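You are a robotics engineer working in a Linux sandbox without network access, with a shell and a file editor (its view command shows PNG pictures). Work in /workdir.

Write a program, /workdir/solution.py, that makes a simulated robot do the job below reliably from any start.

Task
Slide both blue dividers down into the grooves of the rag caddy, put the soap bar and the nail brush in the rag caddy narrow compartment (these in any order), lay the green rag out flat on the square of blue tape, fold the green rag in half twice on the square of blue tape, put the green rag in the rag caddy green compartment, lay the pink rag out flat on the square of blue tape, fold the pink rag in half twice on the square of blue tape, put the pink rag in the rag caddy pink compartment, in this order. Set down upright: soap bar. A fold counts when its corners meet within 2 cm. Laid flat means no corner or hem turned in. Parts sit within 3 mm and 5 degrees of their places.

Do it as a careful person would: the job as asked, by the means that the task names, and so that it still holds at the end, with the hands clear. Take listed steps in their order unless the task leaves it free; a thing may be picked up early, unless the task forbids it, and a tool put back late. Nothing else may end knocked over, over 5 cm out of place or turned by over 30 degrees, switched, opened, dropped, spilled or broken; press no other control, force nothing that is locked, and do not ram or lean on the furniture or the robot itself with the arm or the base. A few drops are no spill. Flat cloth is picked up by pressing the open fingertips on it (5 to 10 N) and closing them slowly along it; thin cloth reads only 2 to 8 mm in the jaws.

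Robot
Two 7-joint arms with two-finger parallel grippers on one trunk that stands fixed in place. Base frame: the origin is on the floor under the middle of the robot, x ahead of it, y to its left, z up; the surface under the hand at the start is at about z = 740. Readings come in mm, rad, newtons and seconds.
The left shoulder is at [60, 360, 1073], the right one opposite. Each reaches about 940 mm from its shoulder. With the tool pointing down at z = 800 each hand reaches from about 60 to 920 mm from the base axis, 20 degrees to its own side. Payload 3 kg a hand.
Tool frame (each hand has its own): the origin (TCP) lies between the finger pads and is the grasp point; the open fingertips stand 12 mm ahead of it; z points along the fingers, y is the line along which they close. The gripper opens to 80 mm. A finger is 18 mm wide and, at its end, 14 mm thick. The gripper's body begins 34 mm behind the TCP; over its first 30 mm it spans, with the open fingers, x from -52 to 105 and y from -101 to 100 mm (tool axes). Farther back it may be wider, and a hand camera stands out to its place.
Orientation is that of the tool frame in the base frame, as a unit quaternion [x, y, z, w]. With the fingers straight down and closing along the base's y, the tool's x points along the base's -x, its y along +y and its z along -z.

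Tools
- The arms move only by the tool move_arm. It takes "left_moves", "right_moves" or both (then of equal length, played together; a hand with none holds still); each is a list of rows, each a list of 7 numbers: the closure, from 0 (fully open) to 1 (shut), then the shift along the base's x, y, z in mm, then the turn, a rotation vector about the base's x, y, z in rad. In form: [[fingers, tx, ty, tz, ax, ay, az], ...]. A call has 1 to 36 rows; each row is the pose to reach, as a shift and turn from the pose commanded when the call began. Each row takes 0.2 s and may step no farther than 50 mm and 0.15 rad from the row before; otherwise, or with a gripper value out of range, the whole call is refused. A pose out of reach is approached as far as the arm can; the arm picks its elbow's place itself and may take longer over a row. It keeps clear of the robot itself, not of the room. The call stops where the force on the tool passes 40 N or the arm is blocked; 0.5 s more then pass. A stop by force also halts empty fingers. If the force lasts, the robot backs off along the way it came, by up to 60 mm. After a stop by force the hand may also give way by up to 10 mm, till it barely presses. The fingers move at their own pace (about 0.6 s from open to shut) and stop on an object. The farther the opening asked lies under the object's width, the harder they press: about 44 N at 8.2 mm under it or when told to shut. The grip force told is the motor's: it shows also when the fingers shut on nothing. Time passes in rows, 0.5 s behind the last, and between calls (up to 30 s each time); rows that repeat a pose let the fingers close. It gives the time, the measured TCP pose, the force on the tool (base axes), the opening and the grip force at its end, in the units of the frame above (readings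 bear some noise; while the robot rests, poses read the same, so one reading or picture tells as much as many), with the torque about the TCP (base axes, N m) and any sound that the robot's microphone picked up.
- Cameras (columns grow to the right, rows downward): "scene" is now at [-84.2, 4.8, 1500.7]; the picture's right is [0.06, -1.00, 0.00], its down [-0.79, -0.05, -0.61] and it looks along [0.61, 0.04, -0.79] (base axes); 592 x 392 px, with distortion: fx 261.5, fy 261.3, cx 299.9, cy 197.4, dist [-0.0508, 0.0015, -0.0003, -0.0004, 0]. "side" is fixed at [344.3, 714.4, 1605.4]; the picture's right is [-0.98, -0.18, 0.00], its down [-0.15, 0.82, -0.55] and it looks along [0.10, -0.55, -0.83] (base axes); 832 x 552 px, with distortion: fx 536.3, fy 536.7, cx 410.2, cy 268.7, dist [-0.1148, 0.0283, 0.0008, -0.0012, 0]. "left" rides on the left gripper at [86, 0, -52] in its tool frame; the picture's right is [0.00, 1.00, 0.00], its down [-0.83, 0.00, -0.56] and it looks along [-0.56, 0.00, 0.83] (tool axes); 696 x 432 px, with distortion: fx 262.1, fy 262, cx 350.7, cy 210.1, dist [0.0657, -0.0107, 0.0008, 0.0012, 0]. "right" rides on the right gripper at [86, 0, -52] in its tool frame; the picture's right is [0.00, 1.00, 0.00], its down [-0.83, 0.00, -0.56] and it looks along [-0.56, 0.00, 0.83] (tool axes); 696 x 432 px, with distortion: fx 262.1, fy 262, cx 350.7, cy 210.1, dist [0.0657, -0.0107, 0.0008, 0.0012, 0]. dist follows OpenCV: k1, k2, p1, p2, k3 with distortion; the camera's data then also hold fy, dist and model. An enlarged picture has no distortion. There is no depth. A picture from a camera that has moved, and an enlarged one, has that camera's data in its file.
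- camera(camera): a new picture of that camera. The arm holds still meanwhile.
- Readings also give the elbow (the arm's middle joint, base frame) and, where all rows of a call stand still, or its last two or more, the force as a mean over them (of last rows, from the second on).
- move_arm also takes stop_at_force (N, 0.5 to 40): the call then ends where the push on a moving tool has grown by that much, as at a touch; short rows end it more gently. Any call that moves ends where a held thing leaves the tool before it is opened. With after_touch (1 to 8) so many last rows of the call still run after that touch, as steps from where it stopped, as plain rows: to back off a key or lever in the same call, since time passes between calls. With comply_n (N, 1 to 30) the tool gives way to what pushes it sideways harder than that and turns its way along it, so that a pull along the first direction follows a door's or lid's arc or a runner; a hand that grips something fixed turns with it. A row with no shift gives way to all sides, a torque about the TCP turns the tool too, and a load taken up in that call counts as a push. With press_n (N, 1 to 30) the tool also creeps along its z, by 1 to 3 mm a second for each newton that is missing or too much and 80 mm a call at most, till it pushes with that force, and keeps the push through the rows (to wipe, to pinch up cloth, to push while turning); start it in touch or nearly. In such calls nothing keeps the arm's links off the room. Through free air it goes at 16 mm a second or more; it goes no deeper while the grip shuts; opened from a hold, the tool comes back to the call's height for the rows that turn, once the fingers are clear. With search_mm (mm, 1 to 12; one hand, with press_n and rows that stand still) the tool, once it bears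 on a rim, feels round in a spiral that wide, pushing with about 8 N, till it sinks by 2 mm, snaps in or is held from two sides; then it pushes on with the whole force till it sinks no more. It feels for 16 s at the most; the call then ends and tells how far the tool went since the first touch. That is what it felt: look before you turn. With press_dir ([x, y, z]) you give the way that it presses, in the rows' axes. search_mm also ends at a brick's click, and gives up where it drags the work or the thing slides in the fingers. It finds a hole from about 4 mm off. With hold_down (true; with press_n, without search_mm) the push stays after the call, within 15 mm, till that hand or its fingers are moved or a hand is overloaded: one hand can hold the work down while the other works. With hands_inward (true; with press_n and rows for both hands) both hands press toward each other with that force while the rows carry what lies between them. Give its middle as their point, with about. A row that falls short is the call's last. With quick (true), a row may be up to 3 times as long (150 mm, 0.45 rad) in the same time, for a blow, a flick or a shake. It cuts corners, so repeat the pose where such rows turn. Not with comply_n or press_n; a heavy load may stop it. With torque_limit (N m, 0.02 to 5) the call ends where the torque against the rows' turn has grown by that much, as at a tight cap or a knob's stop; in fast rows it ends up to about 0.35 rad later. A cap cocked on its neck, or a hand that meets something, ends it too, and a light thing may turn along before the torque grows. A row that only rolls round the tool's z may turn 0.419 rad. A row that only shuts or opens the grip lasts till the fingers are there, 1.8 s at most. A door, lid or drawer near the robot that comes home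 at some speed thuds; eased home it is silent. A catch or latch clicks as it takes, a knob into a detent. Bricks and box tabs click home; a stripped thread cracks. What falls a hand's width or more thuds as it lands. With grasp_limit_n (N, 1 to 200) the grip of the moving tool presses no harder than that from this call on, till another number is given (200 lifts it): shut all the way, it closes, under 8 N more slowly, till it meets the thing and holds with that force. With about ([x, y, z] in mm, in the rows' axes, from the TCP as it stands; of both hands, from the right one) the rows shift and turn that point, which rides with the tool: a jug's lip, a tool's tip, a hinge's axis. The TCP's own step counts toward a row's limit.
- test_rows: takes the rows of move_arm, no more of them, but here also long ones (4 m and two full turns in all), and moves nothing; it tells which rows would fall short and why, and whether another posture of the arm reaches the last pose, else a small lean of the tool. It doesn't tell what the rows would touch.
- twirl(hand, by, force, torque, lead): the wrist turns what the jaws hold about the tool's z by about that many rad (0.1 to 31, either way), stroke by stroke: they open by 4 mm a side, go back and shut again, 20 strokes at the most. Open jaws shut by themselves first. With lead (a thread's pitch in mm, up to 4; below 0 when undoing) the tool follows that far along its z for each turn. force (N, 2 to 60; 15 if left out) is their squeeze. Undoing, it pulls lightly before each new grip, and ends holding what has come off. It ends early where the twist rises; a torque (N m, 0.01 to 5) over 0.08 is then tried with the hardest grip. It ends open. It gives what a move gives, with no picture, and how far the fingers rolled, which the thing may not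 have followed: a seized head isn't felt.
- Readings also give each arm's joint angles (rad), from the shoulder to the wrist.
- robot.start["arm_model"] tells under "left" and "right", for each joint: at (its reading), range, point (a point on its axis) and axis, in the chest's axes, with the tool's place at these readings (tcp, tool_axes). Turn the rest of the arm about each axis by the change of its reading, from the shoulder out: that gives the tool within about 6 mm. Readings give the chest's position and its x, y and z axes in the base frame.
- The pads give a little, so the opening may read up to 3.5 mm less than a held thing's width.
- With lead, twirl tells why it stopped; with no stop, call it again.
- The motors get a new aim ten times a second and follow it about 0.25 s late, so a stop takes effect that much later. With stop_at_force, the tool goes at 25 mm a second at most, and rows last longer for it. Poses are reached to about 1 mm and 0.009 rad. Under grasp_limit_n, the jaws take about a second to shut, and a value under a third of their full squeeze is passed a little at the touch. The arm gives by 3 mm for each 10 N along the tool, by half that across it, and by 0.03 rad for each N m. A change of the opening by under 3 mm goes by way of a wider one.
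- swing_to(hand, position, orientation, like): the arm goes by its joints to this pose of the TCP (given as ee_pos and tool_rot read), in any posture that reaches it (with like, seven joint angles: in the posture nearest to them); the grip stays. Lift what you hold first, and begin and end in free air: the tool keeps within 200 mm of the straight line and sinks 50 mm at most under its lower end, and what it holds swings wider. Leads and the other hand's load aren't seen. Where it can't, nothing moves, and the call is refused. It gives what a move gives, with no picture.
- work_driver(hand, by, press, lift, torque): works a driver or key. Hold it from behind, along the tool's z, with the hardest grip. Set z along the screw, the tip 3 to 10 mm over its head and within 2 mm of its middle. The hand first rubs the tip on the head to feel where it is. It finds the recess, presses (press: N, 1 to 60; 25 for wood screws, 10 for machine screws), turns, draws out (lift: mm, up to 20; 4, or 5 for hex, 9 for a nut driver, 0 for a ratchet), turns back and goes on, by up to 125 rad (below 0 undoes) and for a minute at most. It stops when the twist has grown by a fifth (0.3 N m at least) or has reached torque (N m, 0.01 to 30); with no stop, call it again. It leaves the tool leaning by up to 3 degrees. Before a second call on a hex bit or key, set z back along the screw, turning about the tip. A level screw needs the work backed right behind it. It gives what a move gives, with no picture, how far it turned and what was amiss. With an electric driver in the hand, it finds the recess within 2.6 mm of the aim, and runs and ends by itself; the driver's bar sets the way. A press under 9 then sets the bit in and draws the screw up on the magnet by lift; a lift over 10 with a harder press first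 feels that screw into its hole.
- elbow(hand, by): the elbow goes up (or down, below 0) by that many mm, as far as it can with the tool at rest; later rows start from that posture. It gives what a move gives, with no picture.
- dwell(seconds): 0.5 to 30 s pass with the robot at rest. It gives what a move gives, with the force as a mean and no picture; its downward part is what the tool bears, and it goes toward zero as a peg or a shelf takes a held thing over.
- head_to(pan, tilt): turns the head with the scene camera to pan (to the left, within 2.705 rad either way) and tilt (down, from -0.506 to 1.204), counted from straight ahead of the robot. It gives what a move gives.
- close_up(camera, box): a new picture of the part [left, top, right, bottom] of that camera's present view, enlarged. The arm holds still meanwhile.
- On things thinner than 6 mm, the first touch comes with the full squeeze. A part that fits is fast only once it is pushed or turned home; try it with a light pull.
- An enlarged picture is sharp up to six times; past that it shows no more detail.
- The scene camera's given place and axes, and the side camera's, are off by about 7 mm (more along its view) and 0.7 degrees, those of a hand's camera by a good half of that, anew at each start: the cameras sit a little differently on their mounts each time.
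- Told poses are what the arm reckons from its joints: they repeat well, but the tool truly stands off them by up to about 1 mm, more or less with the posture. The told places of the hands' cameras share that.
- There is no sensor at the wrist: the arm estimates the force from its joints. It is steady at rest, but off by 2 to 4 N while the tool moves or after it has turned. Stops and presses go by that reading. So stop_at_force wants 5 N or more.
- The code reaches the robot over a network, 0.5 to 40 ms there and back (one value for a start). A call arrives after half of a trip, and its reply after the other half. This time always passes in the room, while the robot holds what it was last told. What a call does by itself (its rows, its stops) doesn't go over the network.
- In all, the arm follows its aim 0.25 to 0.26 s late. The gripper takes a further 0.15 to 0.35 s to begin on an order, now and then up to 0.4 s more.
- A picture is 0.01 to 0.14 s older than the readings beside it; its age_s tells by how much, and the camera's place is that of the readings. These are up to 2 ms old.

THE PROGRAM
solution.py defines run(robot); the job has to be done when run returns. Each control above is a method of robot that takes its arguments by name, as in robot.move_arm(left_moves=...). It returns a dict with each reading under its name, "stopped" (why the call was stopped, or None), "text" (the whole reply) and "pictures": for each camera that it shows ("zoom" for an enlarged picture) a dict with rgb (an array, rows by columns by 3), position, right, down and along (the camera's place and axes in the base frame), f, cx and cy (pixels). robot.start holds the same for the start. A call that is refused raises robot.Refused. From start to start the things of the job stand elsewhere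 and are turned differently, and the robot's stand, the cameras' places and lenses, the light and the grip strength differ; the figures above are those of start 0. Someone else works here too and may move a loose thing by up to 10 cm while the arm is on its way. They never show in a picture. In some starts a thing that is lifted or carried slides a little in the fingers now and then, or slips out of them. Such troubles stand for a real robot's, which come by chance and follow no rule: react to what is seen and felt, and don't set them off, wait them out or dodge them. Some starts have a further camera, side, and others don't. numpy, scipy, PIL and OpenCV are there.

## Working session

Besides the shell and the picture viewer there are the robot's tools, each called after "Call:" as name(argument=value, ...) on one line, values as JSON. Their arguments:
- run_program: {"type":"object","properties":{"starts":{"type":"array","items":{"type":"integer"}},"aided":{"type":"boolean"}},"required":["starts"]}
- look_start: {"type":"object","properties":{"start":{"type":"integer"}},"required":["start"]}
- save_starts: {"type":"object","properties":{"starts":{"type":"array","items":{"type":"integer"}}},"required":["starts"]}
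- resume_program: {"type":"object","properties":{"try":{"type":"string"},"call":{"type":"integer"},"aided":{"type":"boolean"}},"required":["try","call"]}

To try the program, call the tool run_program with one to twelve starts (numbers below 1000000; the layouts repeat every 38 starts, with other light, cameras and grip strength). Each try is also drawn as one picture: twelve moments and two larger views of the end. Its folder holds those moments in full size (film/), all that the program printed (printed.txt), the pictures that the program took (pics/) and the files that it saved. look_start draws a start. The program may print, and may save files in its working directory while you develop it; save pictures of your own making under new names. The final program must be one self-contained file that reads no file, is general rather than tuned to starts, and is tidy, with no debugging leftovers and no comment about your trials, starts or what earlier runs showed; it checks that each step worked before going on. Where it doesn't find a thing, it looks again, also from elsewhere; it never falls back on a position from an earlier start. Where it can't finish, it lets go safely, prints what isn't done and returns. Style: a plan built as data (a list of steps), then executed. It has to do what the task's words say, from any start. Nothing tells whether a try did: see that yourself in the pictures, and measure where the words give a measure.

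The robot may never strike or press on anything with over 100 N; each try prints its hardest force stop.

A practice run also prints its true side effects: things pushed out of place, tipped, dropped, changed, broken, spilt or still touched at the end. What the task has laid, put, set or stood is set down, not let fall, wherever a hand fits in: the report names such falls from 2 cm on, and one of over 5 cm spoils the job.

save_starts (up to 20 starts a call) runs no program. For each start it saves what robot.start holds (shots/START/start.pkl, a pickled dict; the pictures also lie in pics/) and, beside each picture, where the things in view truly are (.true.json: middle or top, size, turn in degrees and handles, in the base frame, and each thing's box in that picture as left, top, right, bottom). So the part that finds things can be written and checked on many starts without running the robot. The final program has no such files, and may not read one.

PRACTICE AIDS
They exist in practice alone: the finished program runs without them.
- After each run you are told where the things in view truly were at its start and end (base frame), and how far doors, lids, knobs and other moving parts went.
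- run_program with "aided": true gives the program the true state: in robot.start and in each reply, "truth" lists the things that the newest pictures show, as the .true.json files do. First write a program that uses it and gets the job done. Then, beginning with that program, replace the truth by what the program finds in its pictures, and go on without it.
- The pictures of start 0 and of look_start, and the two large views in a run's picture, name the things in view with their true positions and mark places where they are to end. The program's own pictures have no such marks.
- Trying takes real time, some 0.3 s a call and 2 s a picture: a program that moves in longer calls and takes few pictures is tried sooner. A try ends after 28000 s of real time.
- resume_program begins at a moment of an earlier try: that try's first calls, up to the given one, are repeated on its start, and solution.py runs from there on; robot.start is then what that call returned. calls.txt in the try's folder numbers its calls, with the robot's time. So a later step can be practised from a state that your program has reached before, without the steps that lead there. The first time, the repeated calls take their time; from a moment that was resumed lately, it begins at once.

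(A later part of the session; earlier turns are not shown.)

Call:
run_program(starts=[77,78,79,80,81,82,83,86,91,92,94,95], aided=true)

```text
start 77: the program ran to its end; ended at 643 s after 364 calls; force stops 0; side effects: rag green is still touched; picture: runs/113_start77/film.png
truly, at the start (base frame, mm): rag caddy middle [593.0, 296.0, 760.0], turned -100.0 degrees; divider middle [679.0, 12.0, 769.0], turned -19.0 degrees; divider middle [693.0, 54.0, 769.0], turned -19.0 degrees; soap bar middle [812.0, -11.0, 764.0], turned 71.0 degrees; rag caddy narrow compartment top [764.0, 264.0, 746.0], turned -100.0 degrees; nail brush middle [872.0, -32.0, 764.0], turned 71.0 degrees; green rag middle [420.0, -421.0, 760.0], its own corners [[368.0, -492.0, 744.0], [411.0, -423.0, 741.0], [407.0, -301.0, 741.0], [412.0, -487.0, 762.0]], 24% lying open; square of blue tape top [490.0, -40.0, 740.0], turned -90.0 degrees; rag caddy green compartment top [486.0, 316.0, 746.0], turned -100.0 degrees; pink rag middle [674.0, -333.0, 758.0], its own corners [[708.0, -378.0, 743.0], [728.0, -243.0, 744.0], [705.0, -269.0, 744.0], [608.0, -415.0, 741.0]], 30% lying open; rag caddy pink compartment top [657.0, 284.0, 746.0], turned -100.0 degrees; divider board middle [747.0, 12.0, 750.0], turned -19.0 degrees
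truly, at the end (base frame, mm): rag caddy middle [592.0, 334.0, 760.0], turned -101.0 degrees; divider middle [828.0, 66.0, 769.0], turned -49.0 degrees; divider middle [861.0, 95.0, 769.0], turned -49.0 degrees; soap bar middle [933.0, -19.0, 764.0], turned 41.0 degrees; rag caddy narrow compartment top [762.0, 302.0, 746.0], turned -101.0 degrees; nail brush middle [975.0, -67.0, 764.0], turned 41.0 degrees; green rag middle [544.0, -38.0, 1175.0], its own corners [[552.0, -51.0, 1003.0], [541.0, -12.0, 1149.0], [499.0, -59.0, 1274.0], [548.0, -97.0, 1118.0]], 11% lying open; square of blue tape top [490.0, -40.0, 740.0], turned -90.0 degrees; rag caddy green compartment top [484.0, 355.0, 746.0], turned -101.0 degrees; pink rag middle [674.0, -333.0, 758.0], its own corners [[708.0, -378.0, 743.0], [728.0, -243.0, 744.0], [705.0, -269.0, 744.0], [608.0, -415.0, 741.0]], 30% lying open; rag caddy pink compartment top [655.0, 322.0, 746.0], turned -101.0 degrees
CAP

start 78: the program ran to its end; ended at 643 s after 352 calls; force stops 0; side effects: rag green is still touched; picture: runs/113_start78/film.png
truly, at the start (base frame, mm): rag caddy middle [420.0, 228.0, 760.0], turned 179.0 degrees; divider middle [660.0, -221.0, 769.0], turned 40.0 degrees; divider middle [631.0, -188.0, 769.0], turned 40.0 degrees; soap bar middle [747.0, -119.0, 764.0], turned 130.0 degrees; rag caddy narrow compartment top [417.0, 54.0, 746.0], turned 179.0 degrees; nail brush middle [796.0, -77.0, 764.0], turned 130.0 degrees; green rag middle [353.0, -435.0, 758.0], its own corners [[291.0, -530.0, 741.0], [336.0, -447.0, 741.0], [355.0, -308.0, 741.0], [341.0, -489.0, 771.0]], 27% lying open; square of blue tape top [440.0, -140.0, 740.0], turned -90.0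 degrees; rag caddy green compartment top [422.0, 337.0, 746.0], turned 179.0 degrees; pink rag middle [575.0, -434.0, 759.0], its own corners [[623.0, -445.0, 741.0], [584.0, -342.0, 750.0], [528.0, -341.0, 741.0], [549.0, -554.0, 741.0]], 34% lying open; rag caddy pink compartment top [419.0, 163.0, 746.0], turned 179.0 degrees; divider board middle [695.0, -163.0, 750.0], turned 40.0 degrees
truly, at the end (base frame, mm): rag caddy middle [462.0, 325.0, 760.0], turned 179.0 degrees; divider middle [800.0, -362.0, 769.0], turned 40.0 degrees; divider middle [772.0, -328.0, 769.0], turned 40.0 degrees; soap bar middle [887.0, -259.0, 764.0], turned 130.0 degrees; rag caddy narrow compartment top [460.0, 152.0, 746.0], turned 179.0 degrees; nail brush middle [936.0, -217.0, 764.0], turned 131.0 degrees; green rag middle [440.0, -216.0, 846.0], its own corners [[410.0, -221.0, 741.0], [432.0, -146.0, 741.0], [498.0, -227.0, 808.0], [510.0, -240.0, 831.0]], 16% lying open; square of blue tape top [440.0, -140.0, 740.0], turned -90.0 degrees; rag caddy green compartment top [463.0, 434.0, 746.0], turned 179.0 degrees; pink rag middle [575.0, -434.0, 759.0], its own corners [[623.0, -445.0, 741.0], [584.0, -342.0, 750.0], [528.0, -341.0, 741.0], [549.0, -554.0, 741.0]], 34% lying open; rag caddy pink compartment top [461.0, 261.0, 746.0], turned 179.0 degrees; divider board middle [836.0, -303.0, 750.0], turned 41.0 degrees
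CAP

start 79: the program ran to its end; ended at 641 s after 341 calls; force stops 4, the hardest at 40 N; side effects: none; picture: runs/113_start79/film.png
truly, at the start (base frame, mm): rag caddy middle [581.0, 298.0, 760.0], turned -88.0 degrees; divider middle [411.0, 23.0, 769.0], turned 4.0 degrees; divider middle [408.0, 67.0, 769.0], turned 4.0 degrees; soap bar middle [542.0, 54.0, 764.0], turned 94.0 degrees; rag caddy narrow compartment top [755.0, 303.0, 746.0], turned -88.0 degrees; nail brush middle [606.0, 59.0, 764.0], turned 94.0 degrees; green rag middle [343.0, -391.0, 760.0], its own corners [[272.0, -456.0, 743.0], [325.0, -395.0, 741.0], [350.0, -285.0, 741.0], [295.0, -420.0, 777.0]], 23% lying open; square of blue tape top [440.0, -90.0, 740.0], turned -90.0 degrees; rag caddy green compartment top [472.0, 295.0, 746.0], turned -88.0 degrees; pink rag middle [554.0, -365.0, 760.0], its own corners [[580.0, -396.0, 741.0], [568.0, -279.0, 743.0], [569.0, -268.0, 742.0], [457.0, -458.0, 741.0]], 35% lying open; rag caddy pink compartment top [646.0, 300.0, 746.0], turned -88.0 degrees; divider board middle [475.0, 50.0, 750.0], turned 4.0 degrees
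truly, at the end (base frame, mm): rag caddy middle [581.0, 298.0, 760.0], turned -88.0 degrees; divider middle [843.0, -58.0, 769.0], turned 64.0 degrees; divider middle [804.0, -39.0, 769.0], turned 64.0 degrees; soap bar middle [883.0, 71.0, 764.0], turned 154.0 degrees; rag caddy narrow compartment top [755.0, 303.0, 746.0], turned -88.0 degrees; nail brush middle [911.0, 129.0, 764.0], turned 154.0 degrees; green rag middle [443.0, -27.0, 746.0], its own corners [[513.0, -57.0, 744.0], [483.0, -98.0, 743.0], [510.0, -102.0, 741.0], [493.0, -84.0, 748.0]], 28% lying open; square of blue tape top [440.0, -90.0, 740.0], turned -90.0 degrees; rag caddy green compartment top [472.0, 295.0, 746.0], turned -88.0 degrees; pink rag middle [554.0, -365.0, 760.0], its own corners [[580.0, -396.0, 741.0], [568.0, -279.0, 743.0], [569.0, -268.0, 742.0], [457.0, -458.0, 741.0]], 35% lying open; rag caddy pink compartment top [646.0, 300.0, 746.0], turned -88.0 degrees; divider board middle [853.0, 10.0, 750.0], turned 64.0 degrees
CAP

start 80: the program ran to its end; ended at 640 s after 361 calls; force stops 0; side effects: rag green is still touched; picture: runs/113_start80/film.png
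truly, at the start (base frame, mm): rag caddy middle [596.0, 117.0, 760.0], turned 175.0 degrees; divider middle [883.0, -159.0, 769.0], turned 112.0 degrees; divider middle [842.0, -175.0, 769.0], turned 112.0 degrees; soap bar middle [813.0, -44.0, 764.0], turned -158.0 degrees; rag caddy narrow compartment top [581.0, -56.0, 746.0], turned 175.0 degrees; nail brush middle [790.0, 16.0, 764.0], turned -158.0 degrees; green rag middle [478.0, -373.0, 758.0], its own corners [[406.0, -459.0, 741.0], [445.0, -388.0, 741.0], [485.0, -248.0, 741.0], [468.0, -427.0, 747.0]], 28% lying open; square of blue tape top [540.0, -90.0, 740.0], turned -90.0 degrees; rag caddy green compartment top [606.0, 226.0, 746.0], turned 175.0 degrees; pink rag middle [676.0, -397.0, 759.0], its own corners [[706.0, -436.0, 741.0], [707.0, -299.0, 748.0], [643.0, -297.0, 741.0], [619.0, -527.0, 741.0]], 37% lying open; rag caddy pink compartment top [590.0, 53.0, 746.0], turned 175.0 degrees; divider board middle [838.0, -107.0, 750.0], turned 112.0 degrees
truly, at the end (base frame, mm): rag caddy middle [597.0, 375.0, 760.0], turned 174.0 degrees; divider middle [883.0, -159.0, 769.0], turned 112.0 degrees; divider middle [842.0, -175.0, 769.0], turned 112.0 degrees; soap bar middle [813.0, -44.0, 764.0], turned -158.0 degrees; rag caddy narrow compartment top [580.0, 203.0, 746.0], turned 174.0 degrees; nail brush middle [790.0, 16.0, 764.0], turned -158.0 degrees; green rag middle [535.0, 40.0, 1147.0], its own corners [[533.0, 30.0, 1055.0], [495.0, 60.0, 1292.0], [436.0, 46.0, 1135.0], [592.0, 22.0, 987.0]], 16% lying open; square of blue tape top [540.0, -90.0, 740.0], turned -90.0 degrees; rag caddy green compartment top [608.0, 484.0, 746.0], turned 174.0 degrees; pink rag middle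 [676.0, -397.0, 759.0], its own corners [[706.0, -436.0, 741.0], [707.0, -299.0, 748.0], [643.0, -297.0, 741.0], [619.0, -527.0, 741.0]], 37% lying open; rag caddy pink compartment top [591.0, 311.0, 746.0], turned 174.0 degrees
CAP

start 81: the program ran to its end; ended at 642 s after 351 calls; force stops 0; side effects: rag green is still touched; picture: runs/113_start81/film.png
truly, at the start (base frame, mm): rag caddy middle [487.0, 253.0, 760.0], turned -7.0 degrees; divider middle [669.0, -135.0, 769.0], turned -7.0 degrees; divider middle [674.0, -91.0, 769.0], turned -7.0 degrees; soap bar middle [804.0, -130.0, 764.0], turned 83.0 degrees; rag caddy narrow compartment top [509.0, 425.0, 746.0], turned -7.0 degrees; nail brush middle [867.0, -138.0, 764.0], turned 83.0 degrees; green rag middle [363.0, -427.0, 757.0], its own corners [[308.0, -514.0, 741.0], [348.0, -432.0, 741.0], [369.0, -308.0, 741.0], [330.0, -474.0, 743.0]], 26% lying open; square of blue tape top [440.0, -90.0, 740.0], turned -90.0 degrees; rag caddy green compartment top [473.0, 145.0, 746.0], turned -7.0 degrees; pink rag middle [531.0, -476.0, 757.0], its own corners [[538.0, -525.0, 742.0], [594.0, -384.0, 744.0], [513.0, -381.0, 741.0], [442.0, -576.0, 741.0]], 35% lying open; rag caddy pink compartment top [495.0, 317.0, 746.0], turned -7.0 degrees; divider board middle [736.0, -121.0, 750.0], turned -7.0 degrees
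truly, at the end (base frame, mm): rag caddy middle [488.0, 373.0, 760.0], turned -7.0 degrees; divider middle [714.0, -351.0, 769.0], turned 7.0 degrees; divider middle [708.0, -308.0, 769.0], turned 7.0 degrees; soap bar middle [843.0, -313.0, 764.0], turned 98.0 degrees; rag caddy narrow compartment top [511.0, 545.0, 746.0], turned -7.0 degrees; nail brush middle [907.0, -304.0, 764.0], turned 98.0 degrees; green rag middle [447.0, -70.0, 741.0], its own corners [[317.0, -209.0, 741.0], [313.0, 59.0, 741.0], [576.0, 67.0, 741.0], [584.0, -194.0, 741.0]], 100% lying open; square of blue tape top [440.0, -90.0, 740.0], turned -90.0 degrees; rag caddy green compartment top [474.0, 264.0, 746.0], turned -7.0 degrees; pink rag middle [531.0, -476.0, 757.0], its own corners [[538.0, -525.0, 742.0], [594.0, -384.0, 744.0], [513.0, -381.0, 741.0], [441.0, -575.0, 741.0]], 35% lying open; rag caddy pink compartment top [497.0, 436.0, 746.0], turned -7.0 degrees; divider board middle [776.0, -322.0, 750.0], turned 8.0 degrees
CAP

start 82: the program ran to its end; ended at 642 s after 362 calls; force stops 0; side effects: none; picture: runs/113_start82/film.png
truly, at the start (base frame, mm): rag caddy middle [485.0, 325.0, 760.0], turned -81.0 degrees; divider middle [691.0, -114.0, 769.0], turned 7.0 degrees; divider middle [685.0, -70.0, 769.0], turned 7.0 degrees; soap bar middle [820.0, -76.0, 764.0], turned 97.0 degrees; rag caddy narrow compartment top [657.0, 351.0, 746.0], turned -81.0 degrees; nail brush middle [884.0, -68.0, 764.0], turned 97.0 degrees; green rag middle [362.0, -324.0, 758.0], its own corners [[298.0, -395.0, 741.0], [335.0, -336.0, 741.0], [378.0, -216.0, 741.0], [331.0, -315.0, 774.0]], 24% lying open; square of blue tape top [440.0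, -90.0, 740.0], turned -90.0 degrees; rag caddy green compartment top [377.0, 308.0, 746.0], turned -81.0 degrees; pink rag middle [557.0, -342.0, 757.0], its own corners [[593.0, -379.0, 743.0], [603.0, -256.0, 748.0], [549.0, -236.0, 742.0], [483.0, -444.0, 741.0]], 36% lying open; rag caddy pink compartment top [549.0, 334.0, 746.0], turned -81.0 degrees; divider board middle [753.0, -84.0, 750.0], turned 7.0 degrees
truly, at the end (base frame, mm): rag caddy middle [514.0, 325.0, 760.0], turned -82.0 degrees; divider middle [845.0, -154.0, 769.0], turned 66.0 degrees; divider middle [805.0, -136.0, 769.0], turned 66.0 degrees; soap bar middle [880.0, -24.0, 764.0], turned 156.0 degrees; rag caddy narrow compartment top [686.0, 348.0, 746.0], turned -82.0 degrees; nail brush middle [907.0, 34.0, 764.0], turned 155.0 degrees; green rag middle [445.0, -71.0, 742.0], its own corners [[316.0, -208.0, 741.0], [312.0, 59.0, 741.0], [577.0, 62.0, 741.0], [579.0, -197.0, 741.0]], 99% lying open; square of blue tape top [440.0, -90.0, 740.0], turned -90.0 degrees; rag caddy green compartment top [405.0, 311.0, 746.0], turned -82.0 degrees; pink rag middle [557.0, -342.0, 757.0], its own corners [[593.0, -379.0, 743.0], [603.0, -256.0, 748.0], [550.0, -236.0, 741.0], [483.0, -444.0, 741.0]], 36% lying open; rag caddy pink compartment top [577.0, 333.0, 746.0], turned -82.0 degrees
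CAP

start 83: the program ran to its end; ended at 640 s after 367 calls; force stops 3, the hardest at 40 N; side effects: rag green is still touched; picture: runs/113_start83/film.png
truly, at the start (base frame, mm): rag caddy middle [426.0, 270.0, 760.0], turned 16.0 degrees; divider middle [817.0, 87.0, 769.0], turned -137.0 degrees; divider middle [847.0, 54.0, 769.0], turned -137.0 degrees; soap bar middle [734.0, -20.0, 764.0], turned -47.0 degrees; rag caddy narrow compartment top [378.0, 437.0, 746.0], turned 16.0 degrees; nail brush middle [688.0, -64.0, 764.0], turned -47.0 degrees; green rag middle [342.0, -401.0, 758.0], its own corners [[287.0, -482.0, 742.0], [326.0, -405.0, 741.0], [331.0, -285.0, 741.0], [345.0, -462.0, 762.0]], 25% lying open; square of blue tape top [440.0, -90.0, 740.0], turned -90.0 degrees; rag caddy green compartment top [456.0, 165.0, 746.0], turned 16.0 degrees; pink rag middle [551.0, -442.0, 756.0], its own corners [[591.0, -467.0, 741.0], [577.0, -343.0, 742.0], [569.0, -385.0, 743.0], [483.0, -537.0, 741.0]], 36% lying open; rag caddy pink compartment top [408.0, 332.0, 746.0], turned 16.0 degrees; divider board middle [784.0, 26.0, 750.0], turned -137.0 degrees
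truly, at the end (base frame, mm): rag caddy middle [466.0, 390.0, 760.0], turned 16.0 degrees; divider middle [766.0, 92.0, 769.0], turned -93.0 degrees; divider middle [810.0, 90.0, 769.0], turned -93.0 degrees; soap bar middle [781.0, -42.0, 764.0], turned -3.0 degrees; rag caddy narrow compartment top [417.0, 557.0, 746.0], turned 16.0 degrees; nail brush middle [778.0, -106.0, 764.0], turned -3.0 degrees; green rag middle [502.0, 54.0, 1135.0], its own corners [[537.0, 90.0, 1057.0], [531.0, 37.0, 1308.0], [576.0, 28.0, 1099.0], [466.0, 62.0, 968.0]], 16% lying open; square of blue tape top [440.0, -90.0, 740.0], turned -90.0 degrees; rag caddy green compartment top [496.0, 286.0, 746.0], turned 16.0 degrees; pink rag middle [551.0, -442.0, 756.0], its own corners [[591.0, -467.0, 741.0], [577.0, -343.0, 742.0], [569.0, -385.0, 743.0], [483.0, -537.0, 741.0]], 36% lying open; rag caddy pink compartment top [448.0, 452.0, 746.0], turned 16.0 degrees; divider board middle [784.0, 26.0, 750.0], turned -93.0 degrees
CAP

start 86: the program ran to its end; ended at 642 s after 350 calls; force stops 0; side effects: none; picture: runs/113_start86/film.png
truly, at the start (base frame, mm): rag caddy middle [466.0, 194.0, 760.0], turned -6.0 degrees; divider middle [784.0, -186.0, 769.0], turned 78.0 degrees; divider middle [741.0, -177.0, 769.0], turned 78.0 degrees; soap bar middle [790.0, -51.0, 764.0], turned 168.0 degrees; rag caddy narrow compartment top [486.0, 366.0, 746.0], turned -6.0 degrees; nail brush middle [804.0, 12.0, 764.0], turned 168.0 degrees; green rag middle [302.0, -333.0, 757.0], its own corners [[250.0, -422.0, 741.0], [284.0, -345.0, 741.0], [299.0, -208.0, 741.0], [285.0, -367.0, 775.0]], 26% lying open; square of blue tape top [390.0,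 -40.0, 740.0], turned -90.0 degrees; rag caddy green compartment top [454.0, 86.0, 746.0], turned -6.0 degrees; pink rag middle [529.0, -393.0, 757.0], its own corners [[548.0, -436.0, 741.0], [577.0, -316.0, 744.0], [551.0, -292.0, 773.0], [427.0, -434.0, 741.0]], 37% lying open; rag caddy pink compartment top [473.0, 258.0, 746.0], turned -6.0 degrees; divider board middle [776.0, -117.0, 750.0], turned 78.0 degrees
truly, at the end (base frame, mm): rag caddy middle [467.0, 433.0, 760.0], turned -6.0 degrees; divider middle [805.0, -192.0, 769.0], turned 78.0 degrees; divider middle [762.0, -183.0, 769.0], turned 78.0 degrees; soap bar middle [810.0, -57.0, 764.0], turned 168.0 degrees; rag caddy narrow compartment top [486.0, 605.0, 746.0], turned -6.0 degrees; nail brush middle [823.0, 5.0, 764.0], turned 168.0 degrees; green rag middle [396.0, 37.0, 745.0], its own corners [[442.0, -36.0, 749.0], [457.0, -27.0, 744.0], [463.0, -30.0, 741.0], [456.0, -21.0, 745.0]], 27% lying open; square of blue tape top [390.0, -40.0, 740.0], turned -90.0 degrees; rag caddy green compartment top [454.0, 325.0, 746.0], turned -6.0 degrees; pink rag middle [529.0, -393.0, 757.0], its own corners [[548.0, -436.0, 741.0], [577.0, -316.0, 744.0], [551.0, -292.0, 773.0], [427.0, -434.0, 741.0]], 37% lying open; rag caddy pink compartment top [474.0, 497.0, 746.0], turned -6.0 degrees
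CAP

start 91: the program ran to its end; ended at 640 s after 361 calls; force stops 0; side effects: none; picture: runs/113_start91/film.png
truly, at the start (base frame, mm): rag caddy middle [595.0, 381.0, 760.0], turned -157.0 degrees; divider middle [456.0, 34.0, 769.0], turned -6.0 degrees; divider middle [461.0, 78.0, 769.0], turned -6.0 degrees; soap bar middle [591.0, 42.0, 764.0], turned 84.0 degrees; rag caddy narrow compartment top [663.0, 222.0, 746.0], turned -157.0 degrees; nail brush middle [654.0, 36.0, 764.0], turned 84.0 degrees; green rag middle [412.0, -363.0, 758.0], its own corners [[329.0, -404.0, 741.0], [396.0, -362.0, 741.0], [446.0, -252.0, 741.0], [351.0, -416.0, 757.0]], 25% lying open; square of blue tape top [490.0, -40.0, 740.0], turned -90.0 degrees; rag caddy green compartment top [552.0, 481.0, 746.0], turned -157.0 degrees; pink rag middle [646.0, -340.0, 758.0], its own corners [[669.0, -381.0, 741.0], [672.0, -261.0, 743.0], [626.0, -237.0, 741.0], [584.0, -453.0, 741.0]], 34% lying open; rag caddy pink compartment top [620.0, 322.0, 746.0], turned -157.0 degrees; divider board middle [523.0, 49.0, 750.0], turned -6.0 degrees
truly, at the end (base frame, mm): rag caddy middle [596.0, 439.0, 760.0], turned -157.0 degrees; divider middle [823.0, 85.0, 769.0], turned -51.0 degrees; divider middle [857.0, 113.0, 769.0], turned -51.0 degrees; soap bar middle [926.0, -4.0, 764.0], turned 39.0 degrees; rag caddy narrow compartment top [663.0, 279.0, 746.0], turned -157.0 degrees; nail brush middle [966.0, -53.0, 764.0], turned 39.0 degrees; green rag middle [488.0, 53.0, 746.0], its own corners [[561.0, 10.0, 741.0], [536.0, -24.0, 741.0], [545.0, -25.0, 742.0], [549.0, 11.0, 747.0]], 27% lying open; square of blue tape top [490.0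, -40.0, 740.0], turned -90.0 degrees; rag caddy green compartment top [554.0, 539.0, 746.0], turned -157.0 degrees; pink rag middle [646.0, -340.0, 758.0], its own corners [[669.0, -381.0, 741.0], [672.0, -261.0, 743.0], [626.0, -237.0, 741.0], [584.0, -453.0, 741.0]], 34% lying open; rag caddy pink compartment top [621.0, 379.0, 746.0], turned -157.0 degrees; divider board middle [882.0, 49.0, 750.0], turned -51.0 degrees
CAP

start 92: the program ran to its end; ended at 642 s after 384 calls; force stops 0; side effects: none; picture: runs/113_start92/film.png
truly, at the start (base frame, mm): rag caddy middle [470.0, 263.0, 760.0], turned -31.0 degrees; divider middle [788.0, 40.0, 769.0], turned 44.0 degrees; divider middle [758.0, 71.0, 769.0], turned 44.0 degrees; soap bar middle [869.0, 148.0, 764.0], turned 134.0 degrees; rag caddy narrow compartment top [559.0, 412.0, 746.0], turned -31.0 degrees; nail brush middle [915.0, 193.0, 764.0], turned 134.0 degrees; green rag middle [400.0, -414.0, 757.0], its own corners [[324.0, -495.0, 741.0], [386.0, -414.0, 741.0], [448.0, -299.0, 741.0], [341.0, -454.0, 747.0]], 27% lying open; square of blue tape top [490.0, -40.0, 740.0], turned -90.0 degrees; rag caddy green compartment top [414.0, 169.0, 746.0], turned -31.0 degrees; pink rag middle [652.0, -344.0, 757.0], its own corners [[683.0, -379.0, 741.0], [670.0, -256.0, 743.0], [629.0, -242.0, 762.0], [604.0, -472.0, 741.0]], 36% lying open; rag caddy pink compartment top [503.0, 318.0, 746.0], turned -31.0 degrees; divider board middle [820.0, 101.0, 750.0], turned 44.0 degrees
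truly, at the end (base frame, mm): rag caddy middle [511.0, 442.0, 760.0], turned -32.0 degrees; divider middle [849.0, 98.0, 769.0], turned 44.0 degrees; divider middle [818.0, 130.0, 769.0], turned 44.0 degrees; soap bar middle [929.0, 207.0, 764.0], turned 134.0 degrees; rag caddy narrow compartment top [602.0, 590.0, 746.0], turned -32.0 degrees; nail brush middle [975.0, 251.0, 764.0], turned 134.0 degrees; green rag middle [486.0, -28.0, 742.0], its own corners [[354.0, -156.0, 742.0], [613.0, -166.0, 741.0], [619.0, 95.0, 741.0], [356.0, 106.0, 741.0]], 97% lying open; square of blue tape top [490.0, -40.0, 740.0], turned -90.0 degrees; rag caddy green compartment top [453.0, 349.0, 746.0], turned -32.0 degrees; pink rag middle [652.0, -344.0, 757.0], its own corners [[683.0, -379.0, 741.0], [670.0, -256.0, 743.0], [629.0, -242.0, 762.0], [604.0, -472.0, 741.0]], 36% lying open; rag caddy pink compartment top [545.0, 497.0, 746.0], turned -32.0 degrees
CAP

start 94: the program ran to its end; ended at 640 s after 359 calls; force stops 0; side effects: rag green is still touched; picture: runs/113_start94/film.png
truly, at the start (base frame, mm): rag caddy middle [564.0, 298.0, 760.0], turned -17.0 degrees; divider middle [669.0, -39.0, 769.0], turned 4.0 degrees; divider middle [666.0, 5.0, 769.0], turned 4.0 degrees; soap bar middle [800.0, -7.0, 764.0], turned 94.0 degrees; rag caddy narrow compartment top [616.0, 463.0, 746.0], turned -17.0 degrees; nail brush middle [864.0, -2.0, 764.0], turned 94.0 degrees; green rag middle [494.0, -357.0, 757.0], its own corners [[426.0, -438.0, 743.0], [465.0, -370.0, 741.0], [523.0, -248.0, 741.0], [499.0, -369.0, 782.0]], 26% lying open; square of blue tape top [540.0, -90.0, 740.0], turned -90.0 degrees; rag caddy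 green compartment top [531.0, 194.0, 746.0], turned -17.0 degrees; pink rag middle [664.0, -430.0, 757.0], its own corners [[670.0, -453.0, 741.0], [691.0, -343.0, 744.0], [649.0, -323.0, 741.0], [575.0, -535.0, 742.0]], 39% lying open; rag caddy pink compartment top [583.0, 359.0, 746.0], turned -17.0 degrees
truly, at the end (base frame, mm): rag caddy middle [564.0, 396.0, 760.0], turned -18.0 degrees; divider middle [848.0, -80.0, 769.0], turned 5.0 degrees; divider middle [844.0, -36.0, 769.0], turned 5.0 degrees; soap bar middle [979.0, -48.0, 764.0], turned 95.0 degrees; rag caddy narrow compartment top [616.0, 562.0, 746.0], turned -18.0 degrees; nail brush middle [1043.0, -42.0, 764.0], turned 95.0 degrees; green rag middle [545.0, -179.0, 833.0], its own corners [[612.0, -176.0, 780.0], [593.0, -189.0, 759.0], [599.0, -198.0, 760.0], [604.0, -193.0, 794.0]], 11% lying open; square of blue tape top [540.0, -90.0, 740.0], turned -90.0 degrees; rag caddy green compartment top [531.0, 292.0, 746.0], turned -18.0 degrees; pink rag middle [664.0, -430.0, 757.0], its own corners [[670.0, -453.0, 741.0], [691.0, -343.0, 744.0], [649.0, -323.0, 741.0], [575.0, -535.0, 742.0]], 39% lying open; rag caddy pink compartment top [583.0, 458.0, 746.0], turned -18.0 degrees; divider board middle [911.0, -53.0, 750.0], turned 5.0 degrees
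CAP

start 95: the program ran to its end; ended at 640 s after 349 calls; force stops 0; side effects: none; picture: runs/113_start95/film.png
truly, at the start (base frame, mm): rag caddy middle [538.0, 204.0, 760.0], turned 160.0 degrees; divider middle [798.0, 80.0, 769.0], turned 96.0 degrees; divider middle [754.0, 75.0, 769.0], turned 96.0 degrees; soap bar middle [761.0, 210.0, 764.0], turned -174.0 degrees; rag caddy narrow compartment top [478.0, 42.0, 746.0], turned 160.0 degrees; nail brush middle [754.0, 274.0, 764.0], turned -174.0 degrees; green rag middle [391.0, -340.0, 759.0], its own corners [[305.0, -371.0, 743.0], [381.0, -335.0, 741.0], [457.0, -239.0, 741.0], [366.0, -384.0, 774.0]], 23% lying open; square of blue tape top [490.0, -40.0, 740.0], turned -90.0 degrees; rag caddy green compartment top [576.0, 306.0, 746.0], turned 160.0 degrees; pink rag middle [631.0, -290.0, 758.0], its own corners [[641.0, -342.0, 741.0], [682.0, -203.0, 751.0], [659.0, -233.0, 766.0], [574.0, -400.0, 741.0]], 30% lying open; rag caddy pink compartment top [516.0, 144.0, 746.0], turned 160.0 degrees; divider board middle [769.0, 143.0, 750.0], turned 96.0 degrees
truly, at the end (base frame, mm): rag caddy middle [537.0, 442.0, 760.0], turned 159.0 degrees; divider middle [811.0, 81.0, 769.0], turned 97.0 degrees; divider middle [767.0, 76.0, 769.0], turned 96.0 degrees; soap bar middle [774.0, 211.0, 764.0], turned -174.0 degrees; rag caddy narrow compartment top [475.0, 279.0, 746.0], turned 159.0 degrees; nail brush middle [767.0, 274.0, 764.0], turned -174.0 degrees; green rag middle [485.0, -34.0, 741.0], its own corners [[609.0, -175.0, 741.0], [621.0, 90.0, 743.0], [359.0, 106.0, 743.0], [345.0, -159.0, 741.0]], 100% lying open; square of blue tape top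 [490.0, -40.0, 740.0], turned -90.0 degrees; rag caddy green compartment top [576.0, 543.0, 746.0], turned 159.0 degrees; pink rag middle [631.0, -290.0, 758.0], its own corners [[641.0, -343.0, 741.0], [682.0, -203.0, 751.0], [659.0, -233.0, 766.0], [574.0, -400.0, 741.0]], 30% lying open; rag caddy pink compartment top [514.0, 381.0, 746.0], turned 159.0 degrees
CAP
```

```bash
cd /workdir; for d in runs/113_*; do echo "== ${d#*start}"; grep -E 'XP|SETBACK|CRASH|TROUBLE' $d/log.txt | sed -E 's/^([0-9]+)s c[0-9]+ (XP )?/\1 /; s/\[\[.*\]\]//; s/spread //; s/pinched/P/; s/hung v. /H/; s/rest/\nR/; s/ top / t/; s/  */ /g; s/\.0//g' | tr '\n' ' ' | sed -E 's/ [0-9]+ (P|H|R)/ \1/g' | cut -c1-900; echo; done
```

```text
== 77
329  R 13.2 t19 P v3 w 4 24.6 t36 Hw 4 42.4 t172 364  R 23.4 t32 P v0 w 2.2 27.5 t38 380  R 26 t33 P v1 w 3.4 29.8 t37 Hw 3.2 40.5 t162 415  R 30.4 t34 P v2 w 2.9 31.3 t37 434  R 26.4 t32 P v3 w 3.8 30.4 t40 Hw 3.6 55.4 t166 472  R 29.6 t37 P v0 w 2.7 31.3 t41 489  R 31.6 t39 P v1 w 3.1 33.7 t39 Hw 3.1 46.3 t166 519  R 28.9 t39 P v2 w 4.7 32.4 t42 Hw 3.2 53.4 t165 550  R 31.2 t45 P v3 w 5.4 40.1 t42 Hw 4.7 85.5 t167 583  R 43.3 t33 P v0 w 7.4 41.7 t39 Hw 2.5 150.8 t158 612 SETBACK exp 79.9 23.8 

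== 78
592  R 26.6 t37 P v1 w 8.8 25.8 t37 Hw 3.3 34 t164 624  R 30.3 t32 P v2 w 9.9 30.1 t34 

== 79
425  R 20.5 t20 P v3 w 4.8 24.9 t29 Hw 4.4 53.6 t167 457  R 23.5 t24 P v0 w 2.3 27.9 t20 476  R 27.5 t19 P v1 w 6.8 31 t27 Hw 6.5 48.1 t165 509  R 24.3 t19 P v2 w 8.9 26.9 t26 Hw 6.8 49.7 t162 543  R 20.3 t16 P v3 w 7 22 t29 Hw 6.3 46.1 t167 577  R 24.4 t20 P v0 w 9.7 26.2 t20 Hw 8.9 79 t156 607  R 44 t26 P v1 w 3 45.5 t28 Hw 3 76.2 t166 639  R 50.8 t30 

== 80

== 81

== 82
347  R 19.6 t37 P v2 w 11.5 17.7 t35 Hw 10.1 47.2 t161 378  R 31.9 t34 P v3 w 9.2 29.8 t31 Hw 4.2 41.2 t168 410  R 28.2 t31 P v0 w 2.2 26.3 t30 428  R 26.2 t29 P v1 w 2.5 64.9 t29 446  R 58.8 t29 P v2 w 3.1 71 t29 Hw 3.1 179 t156 478 SETBACK exp 80.1 24.1 

== 83
352  R 56.5 t36 P v3 w 4.5 55.3 t42 Hw 4.2 48 t180 384  R 57.4 t37 P v0 w 2.2 54.6 t33 401  R 55.6 t36 P v1 w 8.4 54.6 t36 Hw 3.9 40.7 t170 434  R 59.1 t33 P v2 w 8.7 58.1 t35 Hw 7 147.9 t161 468 SETBACK exp 80.1 24.4 

== 86
386  R 26.3 t28 P v3 w 3.7 21.6 t30 Hw 3.7 46.6 t166 421  R 26.8 t29 P v0 w 7.4 24.9 t29 Hw 3 42.8 t154 456  R 23.9 t28 P v1 w 3.5 24.1 t29 Hw 3.5 44.2 t168 486  R 25.6 t21 P v2 w 3.9 23.5 t30 Hw 3.9 42.3 t167 519  R 23 t22 P v3 w 4.8 21.5 t36 Hw 4.1 53 t174 550  R 17.6 t34 P v0 w 3.9 16.8 t19 Hw 3.7 39.1 t154 582  R 20.5 t24 P v1 w 4.1 20.5 t31 Hw 3.9 46.1 t167 612  R 25.7 t27 P v2 w 5.1 24.8 t29 Hw 4.6 39.3 t167 

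== 91
343  R 29.5 t27 P v0 w 3.5 27.3 t37 Hw 2.7 31.2 t162 374  R 31.2 t20 P v1 w 7 31.2 t33 Hw 3 40.9 t166 408  R 31.9 t19 P v2 w 3.2 31.2 t29 Hw 3 34.9 t166 440  R 36.8 t22 P v3 w 7 36.8 t35 Hw 6.2 30.7 t169 470  R 40.5 t29 P v0 w 1.9 40 t33 488  R 40.6 t29 P v1 w 3.8 39.7 t46 Hw 3.5 53.5 t161 520  R 37.5 t38 P v2 w 3.8 38.9 t48 Hw 3.5 45.3 t160 554  R 38.9 t39 P v3 w 3.8 42.1 t45 Hw 3.5 46 t160 585  R 42.2 t42 P v0 w 1.9 42.2 t42 602  R 42.2 t41 P v1 w 2.2 41 t41 623  R 41 t41 P v2 w 2.2 42.2 t40 

== 92

== 94
386  R 31.3 t35 P v0 w 2.2 32.7 t28 404  R 32.7 t29 P v1 w 3.2 33.7 t30 Hw 2.9 25.6 t160 438  R 33.6 t28 P v2 w 3.2 33.6 t29 Hw 3.2 26.5 t165 474  R 32.1 t28 P v3 w 5.4 32 t32 Hw 3.2 26.9 t165 504  R 25.8 t27 P v0 w 2.2 26.4 t28 522  R 26.4 t27 P v1 w 2.9 28 t35 545  R 28 t28 P v2 w 3.2 35.1 t33 Hw 3.2 41.9 t166 576  R 41.6 t32 P v3 w 3.2 43 t32 Hw 3.2 35.9 t168 606  R 35.5 t32 P v0 w 2.2 45.9 t36 622  R 46.3 t34 P v1 w 3.2 46.7 t36 

== 95
342  R 26.6 t25 P v3 w 3.2 25.4 t31 Hw 3.2 48.8 t169 374  R 18.4 t38 P v0 w 7.6 22 t25 Hw 3.2 43.9 t153 410  R 30.6 t33 P v1 w 3.2 29.4 t33 Hw 3.2 45 t170 442  R 36.7 t33 P v2 w 8.5 37.3 t25 Hw 7.7 105.9 t155 475 SETBACK exp 79.9 23.8 
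```

```bash
cd /workdir/dev; python3 tr2.py 113 | cut -c1-700 | grep -v '^  \[.*exp'; cat > t_s.py <<'E'
import glob,cv2,numpy as np,sys
rows=[]
for st in sys.argv[2:]:
    fs=sorted(glob.glob(f'../runs/{sys.argv[1]}_start{st}/d*_shot.jpg')+glob.glob(f'../runs/{sys.argv[1]}_start{st}/d*_side.jpg'),key=lambda f:int(f.split('/d')[-1].split('_')[0]))[:8]
    ims=[]
    for f in fs:
        im=cv2.imread(f); tag=im[-34:,:260]
        im=im[:330,180:520] if 'shot' in f else im[:,100:-100]
        im=cv2.resize(im,(240,240),interpolation=cv2.INTER_AREA); im[-20:,:150]=cv2.resize(tag,(150,20)); ims.append(im)
    while len(ims)<8: ims.append(np.zeros((240,240,3),np.uint8))
    rows.append(np.hstack(ims))
cv2.imwrite('/tmp/m.png',np.vstack(rows))
E
python3 t_s.py 113 77 79 82 86 94 95
```

```text
## 113_start77  |c60 24c2h0 L293 t(32,113,135) L329 t(66,92,116) |c121 68c2h2 R-1 |c136 98c4h4 d364/375u1.9@5 |c143 101c4h4 d374/376u0.4@0 box(130.0 271.0 0.489) F1[8. 3. 0.][ 7. -0. 1.] STOPc168 FOLD2c182=13.2 box(139.3 141.1 fill 0.954) FOLD2c187=13.2 box(140.0 140.0 fill 0.958) FOLD2c204=23.4 box(141.9 145.8 fill 0.915) FOLD2c217=26.0 box(140.0 145.4 fill 0.92) FOLD2c234=30.4 box(139.7 148.1 fill 0.923) FOLD2c247=26.4 box(140.7 148.1 fill 0.902) FOLD2c265=29.6 box(138.7 148.2 fill 0.917) FOLD2c278=31.6 box(137.3 148.5 fill 0.918) FOLD2c295=28.9 box(139.3 148.0 fill 0.92) FOLD2c312=31.2 box(136.7 146.5 fill 0.932) FOLD2c330=43.3 box(132.2 148.0 fill 0.947) FOLD2c347=145.3 box(130.4 195.8 f
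## 113_start78  |c60 28c3h0 L267 t(23,74,108) L329 t(42,67,106) |c121 42c3h1 L177 t(27,117,169) L338 t(62,82,112) |c182 51c4h1 R-1 DROPc186 |c201 27c1h1 L325 t(25,86,94) L322 t(64,64,94) |c262 68c2h2 R-1 |c277 99c4h4 d369/374u1.0@4 |c283 100c4h4 d373/374u0.7@2 box(134.6 270.8 0.494) F1[10. 3.1 3. ][9. 2.1 4. ] FOLD2c322=26.6 box(140.3 142.1 fill 0.935) FOLD2c327=26.6 box(141.0 142.2 fill 0.932) FOLD2c344=30.3 box(139.3 145.6 fill 0.934)
## 113_start79  |c51 24c1h0 L282 t(30,52,150) L327 t(35,68,122) |c112 72c4h2 R-1 |c129 92c4h4 d361/370u3.1@1 R1 |c144 98c4h4 STOPc148 |c150 99c4h4 d368/379u2.0@5 STOPc153 |c156 99c4h4 d368/378u1.8@5 STOPc159 |c163 99c4h4 d368/378u1.9@5 STOPc166 |c169 99c4h4 d367/378u2.0@5 |c176 100c4h4 d373/378u0.9@5 box(130.6 272.7 0.493) F1[ 4. -1. 5.][ 7. -5.1 1. ] FOLD2c216=20.5 box(139.6 139.9 fill 0.951) FOLD2c221=20.5 box(139.7 139.9 fill 0.95) FOLD2c238=23.5 box(136.8 137.6 fill 0.955) FOLD2c251=27.5 box(137.5 138.0 fill 0.966) FOLD2c269=24.3 box(137.5 137.7 fill 0.97) FOLD2c286=20.3 box(137.8 138.2 fill 0.957) FOLD2c304=24.4 box(136.7 138.6 fill 0.961) FOLD2c321=44.0 box(145.7 148.0 fill 0.912) FOLD
## 113_start80  |c48 29c4h1 L298 t(23,70,145) L282 t(32,57,108) L273 t(20,100,103) L295 t(48,76,113) |c159 52c2h0 L352 t(79,80,87) |c195 80c3h3 R-1 |c209 94c4h4 R1 |c223 92c4h4 R-1 |c238 80c3h2 L327 t(25,113,119) L324 t(34,82,88) |c299 52c3h1 L256 t(38,94,153) L319 t(30,58,140)
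## 113_start81  |c60 24c3h0 L305 t(25,55,113) L332 t(70,77,82) |c122 52c3h1 R-1 |c138 48c3h1 L191 t(34,108,132) L319 t(30,94,105) L324 t(71,99,109) |c224 37c2h1 L173 t(15,131,136) L365 tX L366 t(92,112,119) |c310 64c3h2 R-1 |c325 98c4h4 d364/382u3.3@5 |c331 100c4h4 d370/381u1.9@5 |c337 100c4h4 d371/380u1.6@5 |c343 100c4h4 d371/380u1.7@5 |c349 100c4h4 d373/381u1.4@5
## 113_start82  |c60 27c2h0 L262 t(34,75,177) L331 t(88,93,102) |c126 70c3h3 R-1 |c141 99c4h4 d367/376u1.6@5 |c147 100c4h4 d373/375u0.6@2 box(131.6 270.9 0.491) F1[ 7. -1.9 1. ][10. -2.9 0. ] FOLD2c187=19.6 box(140.1 145.9 fill 0.925) FOLD2c192=19.6 box(140.0 146.4 fill 0.926) FOLD2c209=31.9 box(139.1 148.7 fill 0.946) FOLD2c227=28.2 box(137.9 146.5 fill 0.939) FOLD2c240=26.2 box(139.4 145.0 fill 0.944) FOLD2c253=58.8 box(149.3 157.1 fill 0.839) FOLD2c270=148.2 box(134.5 207.0 fill 0.719) SETBACKc271 |c281 28c2h0 L293 t(23,73,122) L340 t(82,85,128) |c343 71c3h2 R-1 |c357 99c3h4 d368/375u1.7@2
## 113_start83  |c61 26c2h0 L279 t(25,55,125) L328 t(40,83,96) |c122 72c2h2 R-1 |c136 99c4h4 d367/378u1.9@5 STOPc138 STOPc139 |c143 100c4h4 d377/377u0.7@0 STOPc150 box(136.0 276.4 0.509) F1[-25.8 -10.1 2. ][ 0.1 -12. 2. ] STOPc177 FOLD2c191=56.5 box(139.5 155.9 fill 0.902) FOLD2c196=56.5 box(139.5 155.6 fill 0.903) FOLD2c213=57.4 box(142.5 150.2 fill 0.908) FOLD2c226=55.6 box(138.1 155.2 fill 0.893) FOLD2c244=59.1 box(139.7 158.1 fill 0.89) FOLD2c261=129.4 box(181.5 198.2 fill 0.714) SETBACKc262 |c272 34c2h0 L253 t(34,92,186) L312 t(17,90,143) L326 tX L329
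## 113_start86  |c61 28c4h0 L273 t(36,65,144) L315 t(20,124,164) L335 t(56,71,107) |c148 58c3h2 R-1 |c164 97c4h4 d369/377u1.9@1 |c170 100c4h4 d373/377u0.8@5 box(131.6 270.6 0.495) F1[10.1 3.9 0. ][10. 1.9 3. ] STOPc195 FOLD2c210=26.3 box(138.5 145.8 fill 0.941) FOLD2c215=26.3 box(138.5 146.0 fill 0.942) FOLD2c232=26.8 box(140.8 144.3 fill 0.934) FOLD2c250=23.9 box(140.0 142.0 fill 0.946) FOLD2c267=25.6 box(141.4 142.6 fill 0.935) FOLD2c285=23.0 box(140.0 141.4 fill 0.944) FOLD2c302=17.6 box(138.0 138.4 fill 0.932) FOLD2c320=20.5 box(137.3 140.4 fill 0.949) FOLD2c337=25.7 box(141.5 142.9 fill 0.926)
## 113_start91  |c61 25c3h0 L286 t(19,70,151) L345 t(68,72,103) |c123 72c3h2 R-1 |c137 96c4h4 d360/378u3.2@5 |c144 100c4h4 d373/376u0.7@5 box(130.0 272.0 0.483) F1[9. 4.1 1. ][10. 2.1 3. ] STOPc169 FOLD2c184=29.5 box(143.4 146.9 fill 0.925) FOLD2c189=29.5 box(141.6 148.6 fill 0.926) FOLD2c206=31.2 box(138.1 147.5 fill 0.946) FOLD2c223=31.9 box(139.2 142.8 fill 0.963) FOLD2c241=36.8 box(140.0 149.1 fill 0.948) FOLD2c258=40.5 box(146.8 149.1 fill 0.891) FOLD2c271=40.6 box(147.0 147.7 fill 0.898) FOLD2c288=37.5 box(141.4 156.8 fill 0.865) FOLD2c306=38.9 box(142.0 159.6 fill 0.855) FOLD2c323=42.2 box(139.2 159.3 fill 0.869) FOLD2c336=42.2 box(138.8 162.5 fill 0.868) FOLD2c349=41.0 box(139.0 161.
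## 113_start92  |c60 27c3h0 L295 t(19,39,148) L340 t(78,98,108) |c120 41c1h1 L216 t(32,48,98) L267 t(7,68,191) L266 tX L286 t(26,69,163) L325 tX L328 tX DROPc271 |c286 30c1h0 L270 t(27,68,88) L316 t(21,81,155) L322 t(60,90,133) |c371 56c3h1 R-1
## 113_start94  |c59 28c3h0 L249 t(33,43,181) L241 t(36,78,160) L362 t(60,78,155) |c147 72c3h2 R-1 |c161 98c4h4 d366/377u2.0@5 |c168 100c4h4 d374/376u0.5@0 box(131.1 268.0 0.486) F1[5. 2. 3.][-8. 0.1 0. ] FOLD2c207=31.3 box(145.6 150.8 fill 0.888) FOLD2c212=31.3 box(145.5 150.5 fill 0.888) FOLD2c225=32.7 box(147.5 149.1 fill 0.895) FOLD2c242=33.6 box(137.6 150.0 fill 0.935) FOLD2c259=32.1 box(137.2 148.3 fill 0.949) FOLD2c276=25.8 box(136.3 150.1 fill 0.942) FOLD2c289=26.4 box(135.9 149.1 fill 0.943) FOLD2c303=28.0 box(135.8 147.6 fill 0.927) FOLD2c320=41.6 box(140.5 155.4 fill 0.895) FOLD2c337=35.5 box(135.3 158.3 fill 0.904) FOLD2c350=46.3 box(134.8 157.0 fill 0.899)
## 113_start95  |c61 26c2h0 L293 t(23,70,152) L338 t(53,68,112) |c123 57c2h2 R-1 |c138 98c4h4 d364/380u2.9@5 |c144 101c4h4 d374/377u0.7@5 box(133.8 272.0 0.496) F1[-5. -3. 0.][-7. 0. 0.] FOLD2c184=26.6 box(139.9 145.1 fill 0.945) FOLD2c189=26.6 box(139.8 145.2 fill 0.946) FOLD2c206=18.4 box(135.8 142.6 fill 0.93) FOLD2c223=30.6 box(137.9 148.8 fill 0.907) FOLD2c241=36.7 box(138.0 145.9 fill 0.912) FOLD2c258=196.8 box(163.3 222.3 fill 0.672) SETBACKc259 |c269 33c2h0 L301 t(19,119,176) L343 t(63,81,143) |c330 64c3h2 R-1 |c344 98c4h4 d363/376u2.3@5
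```

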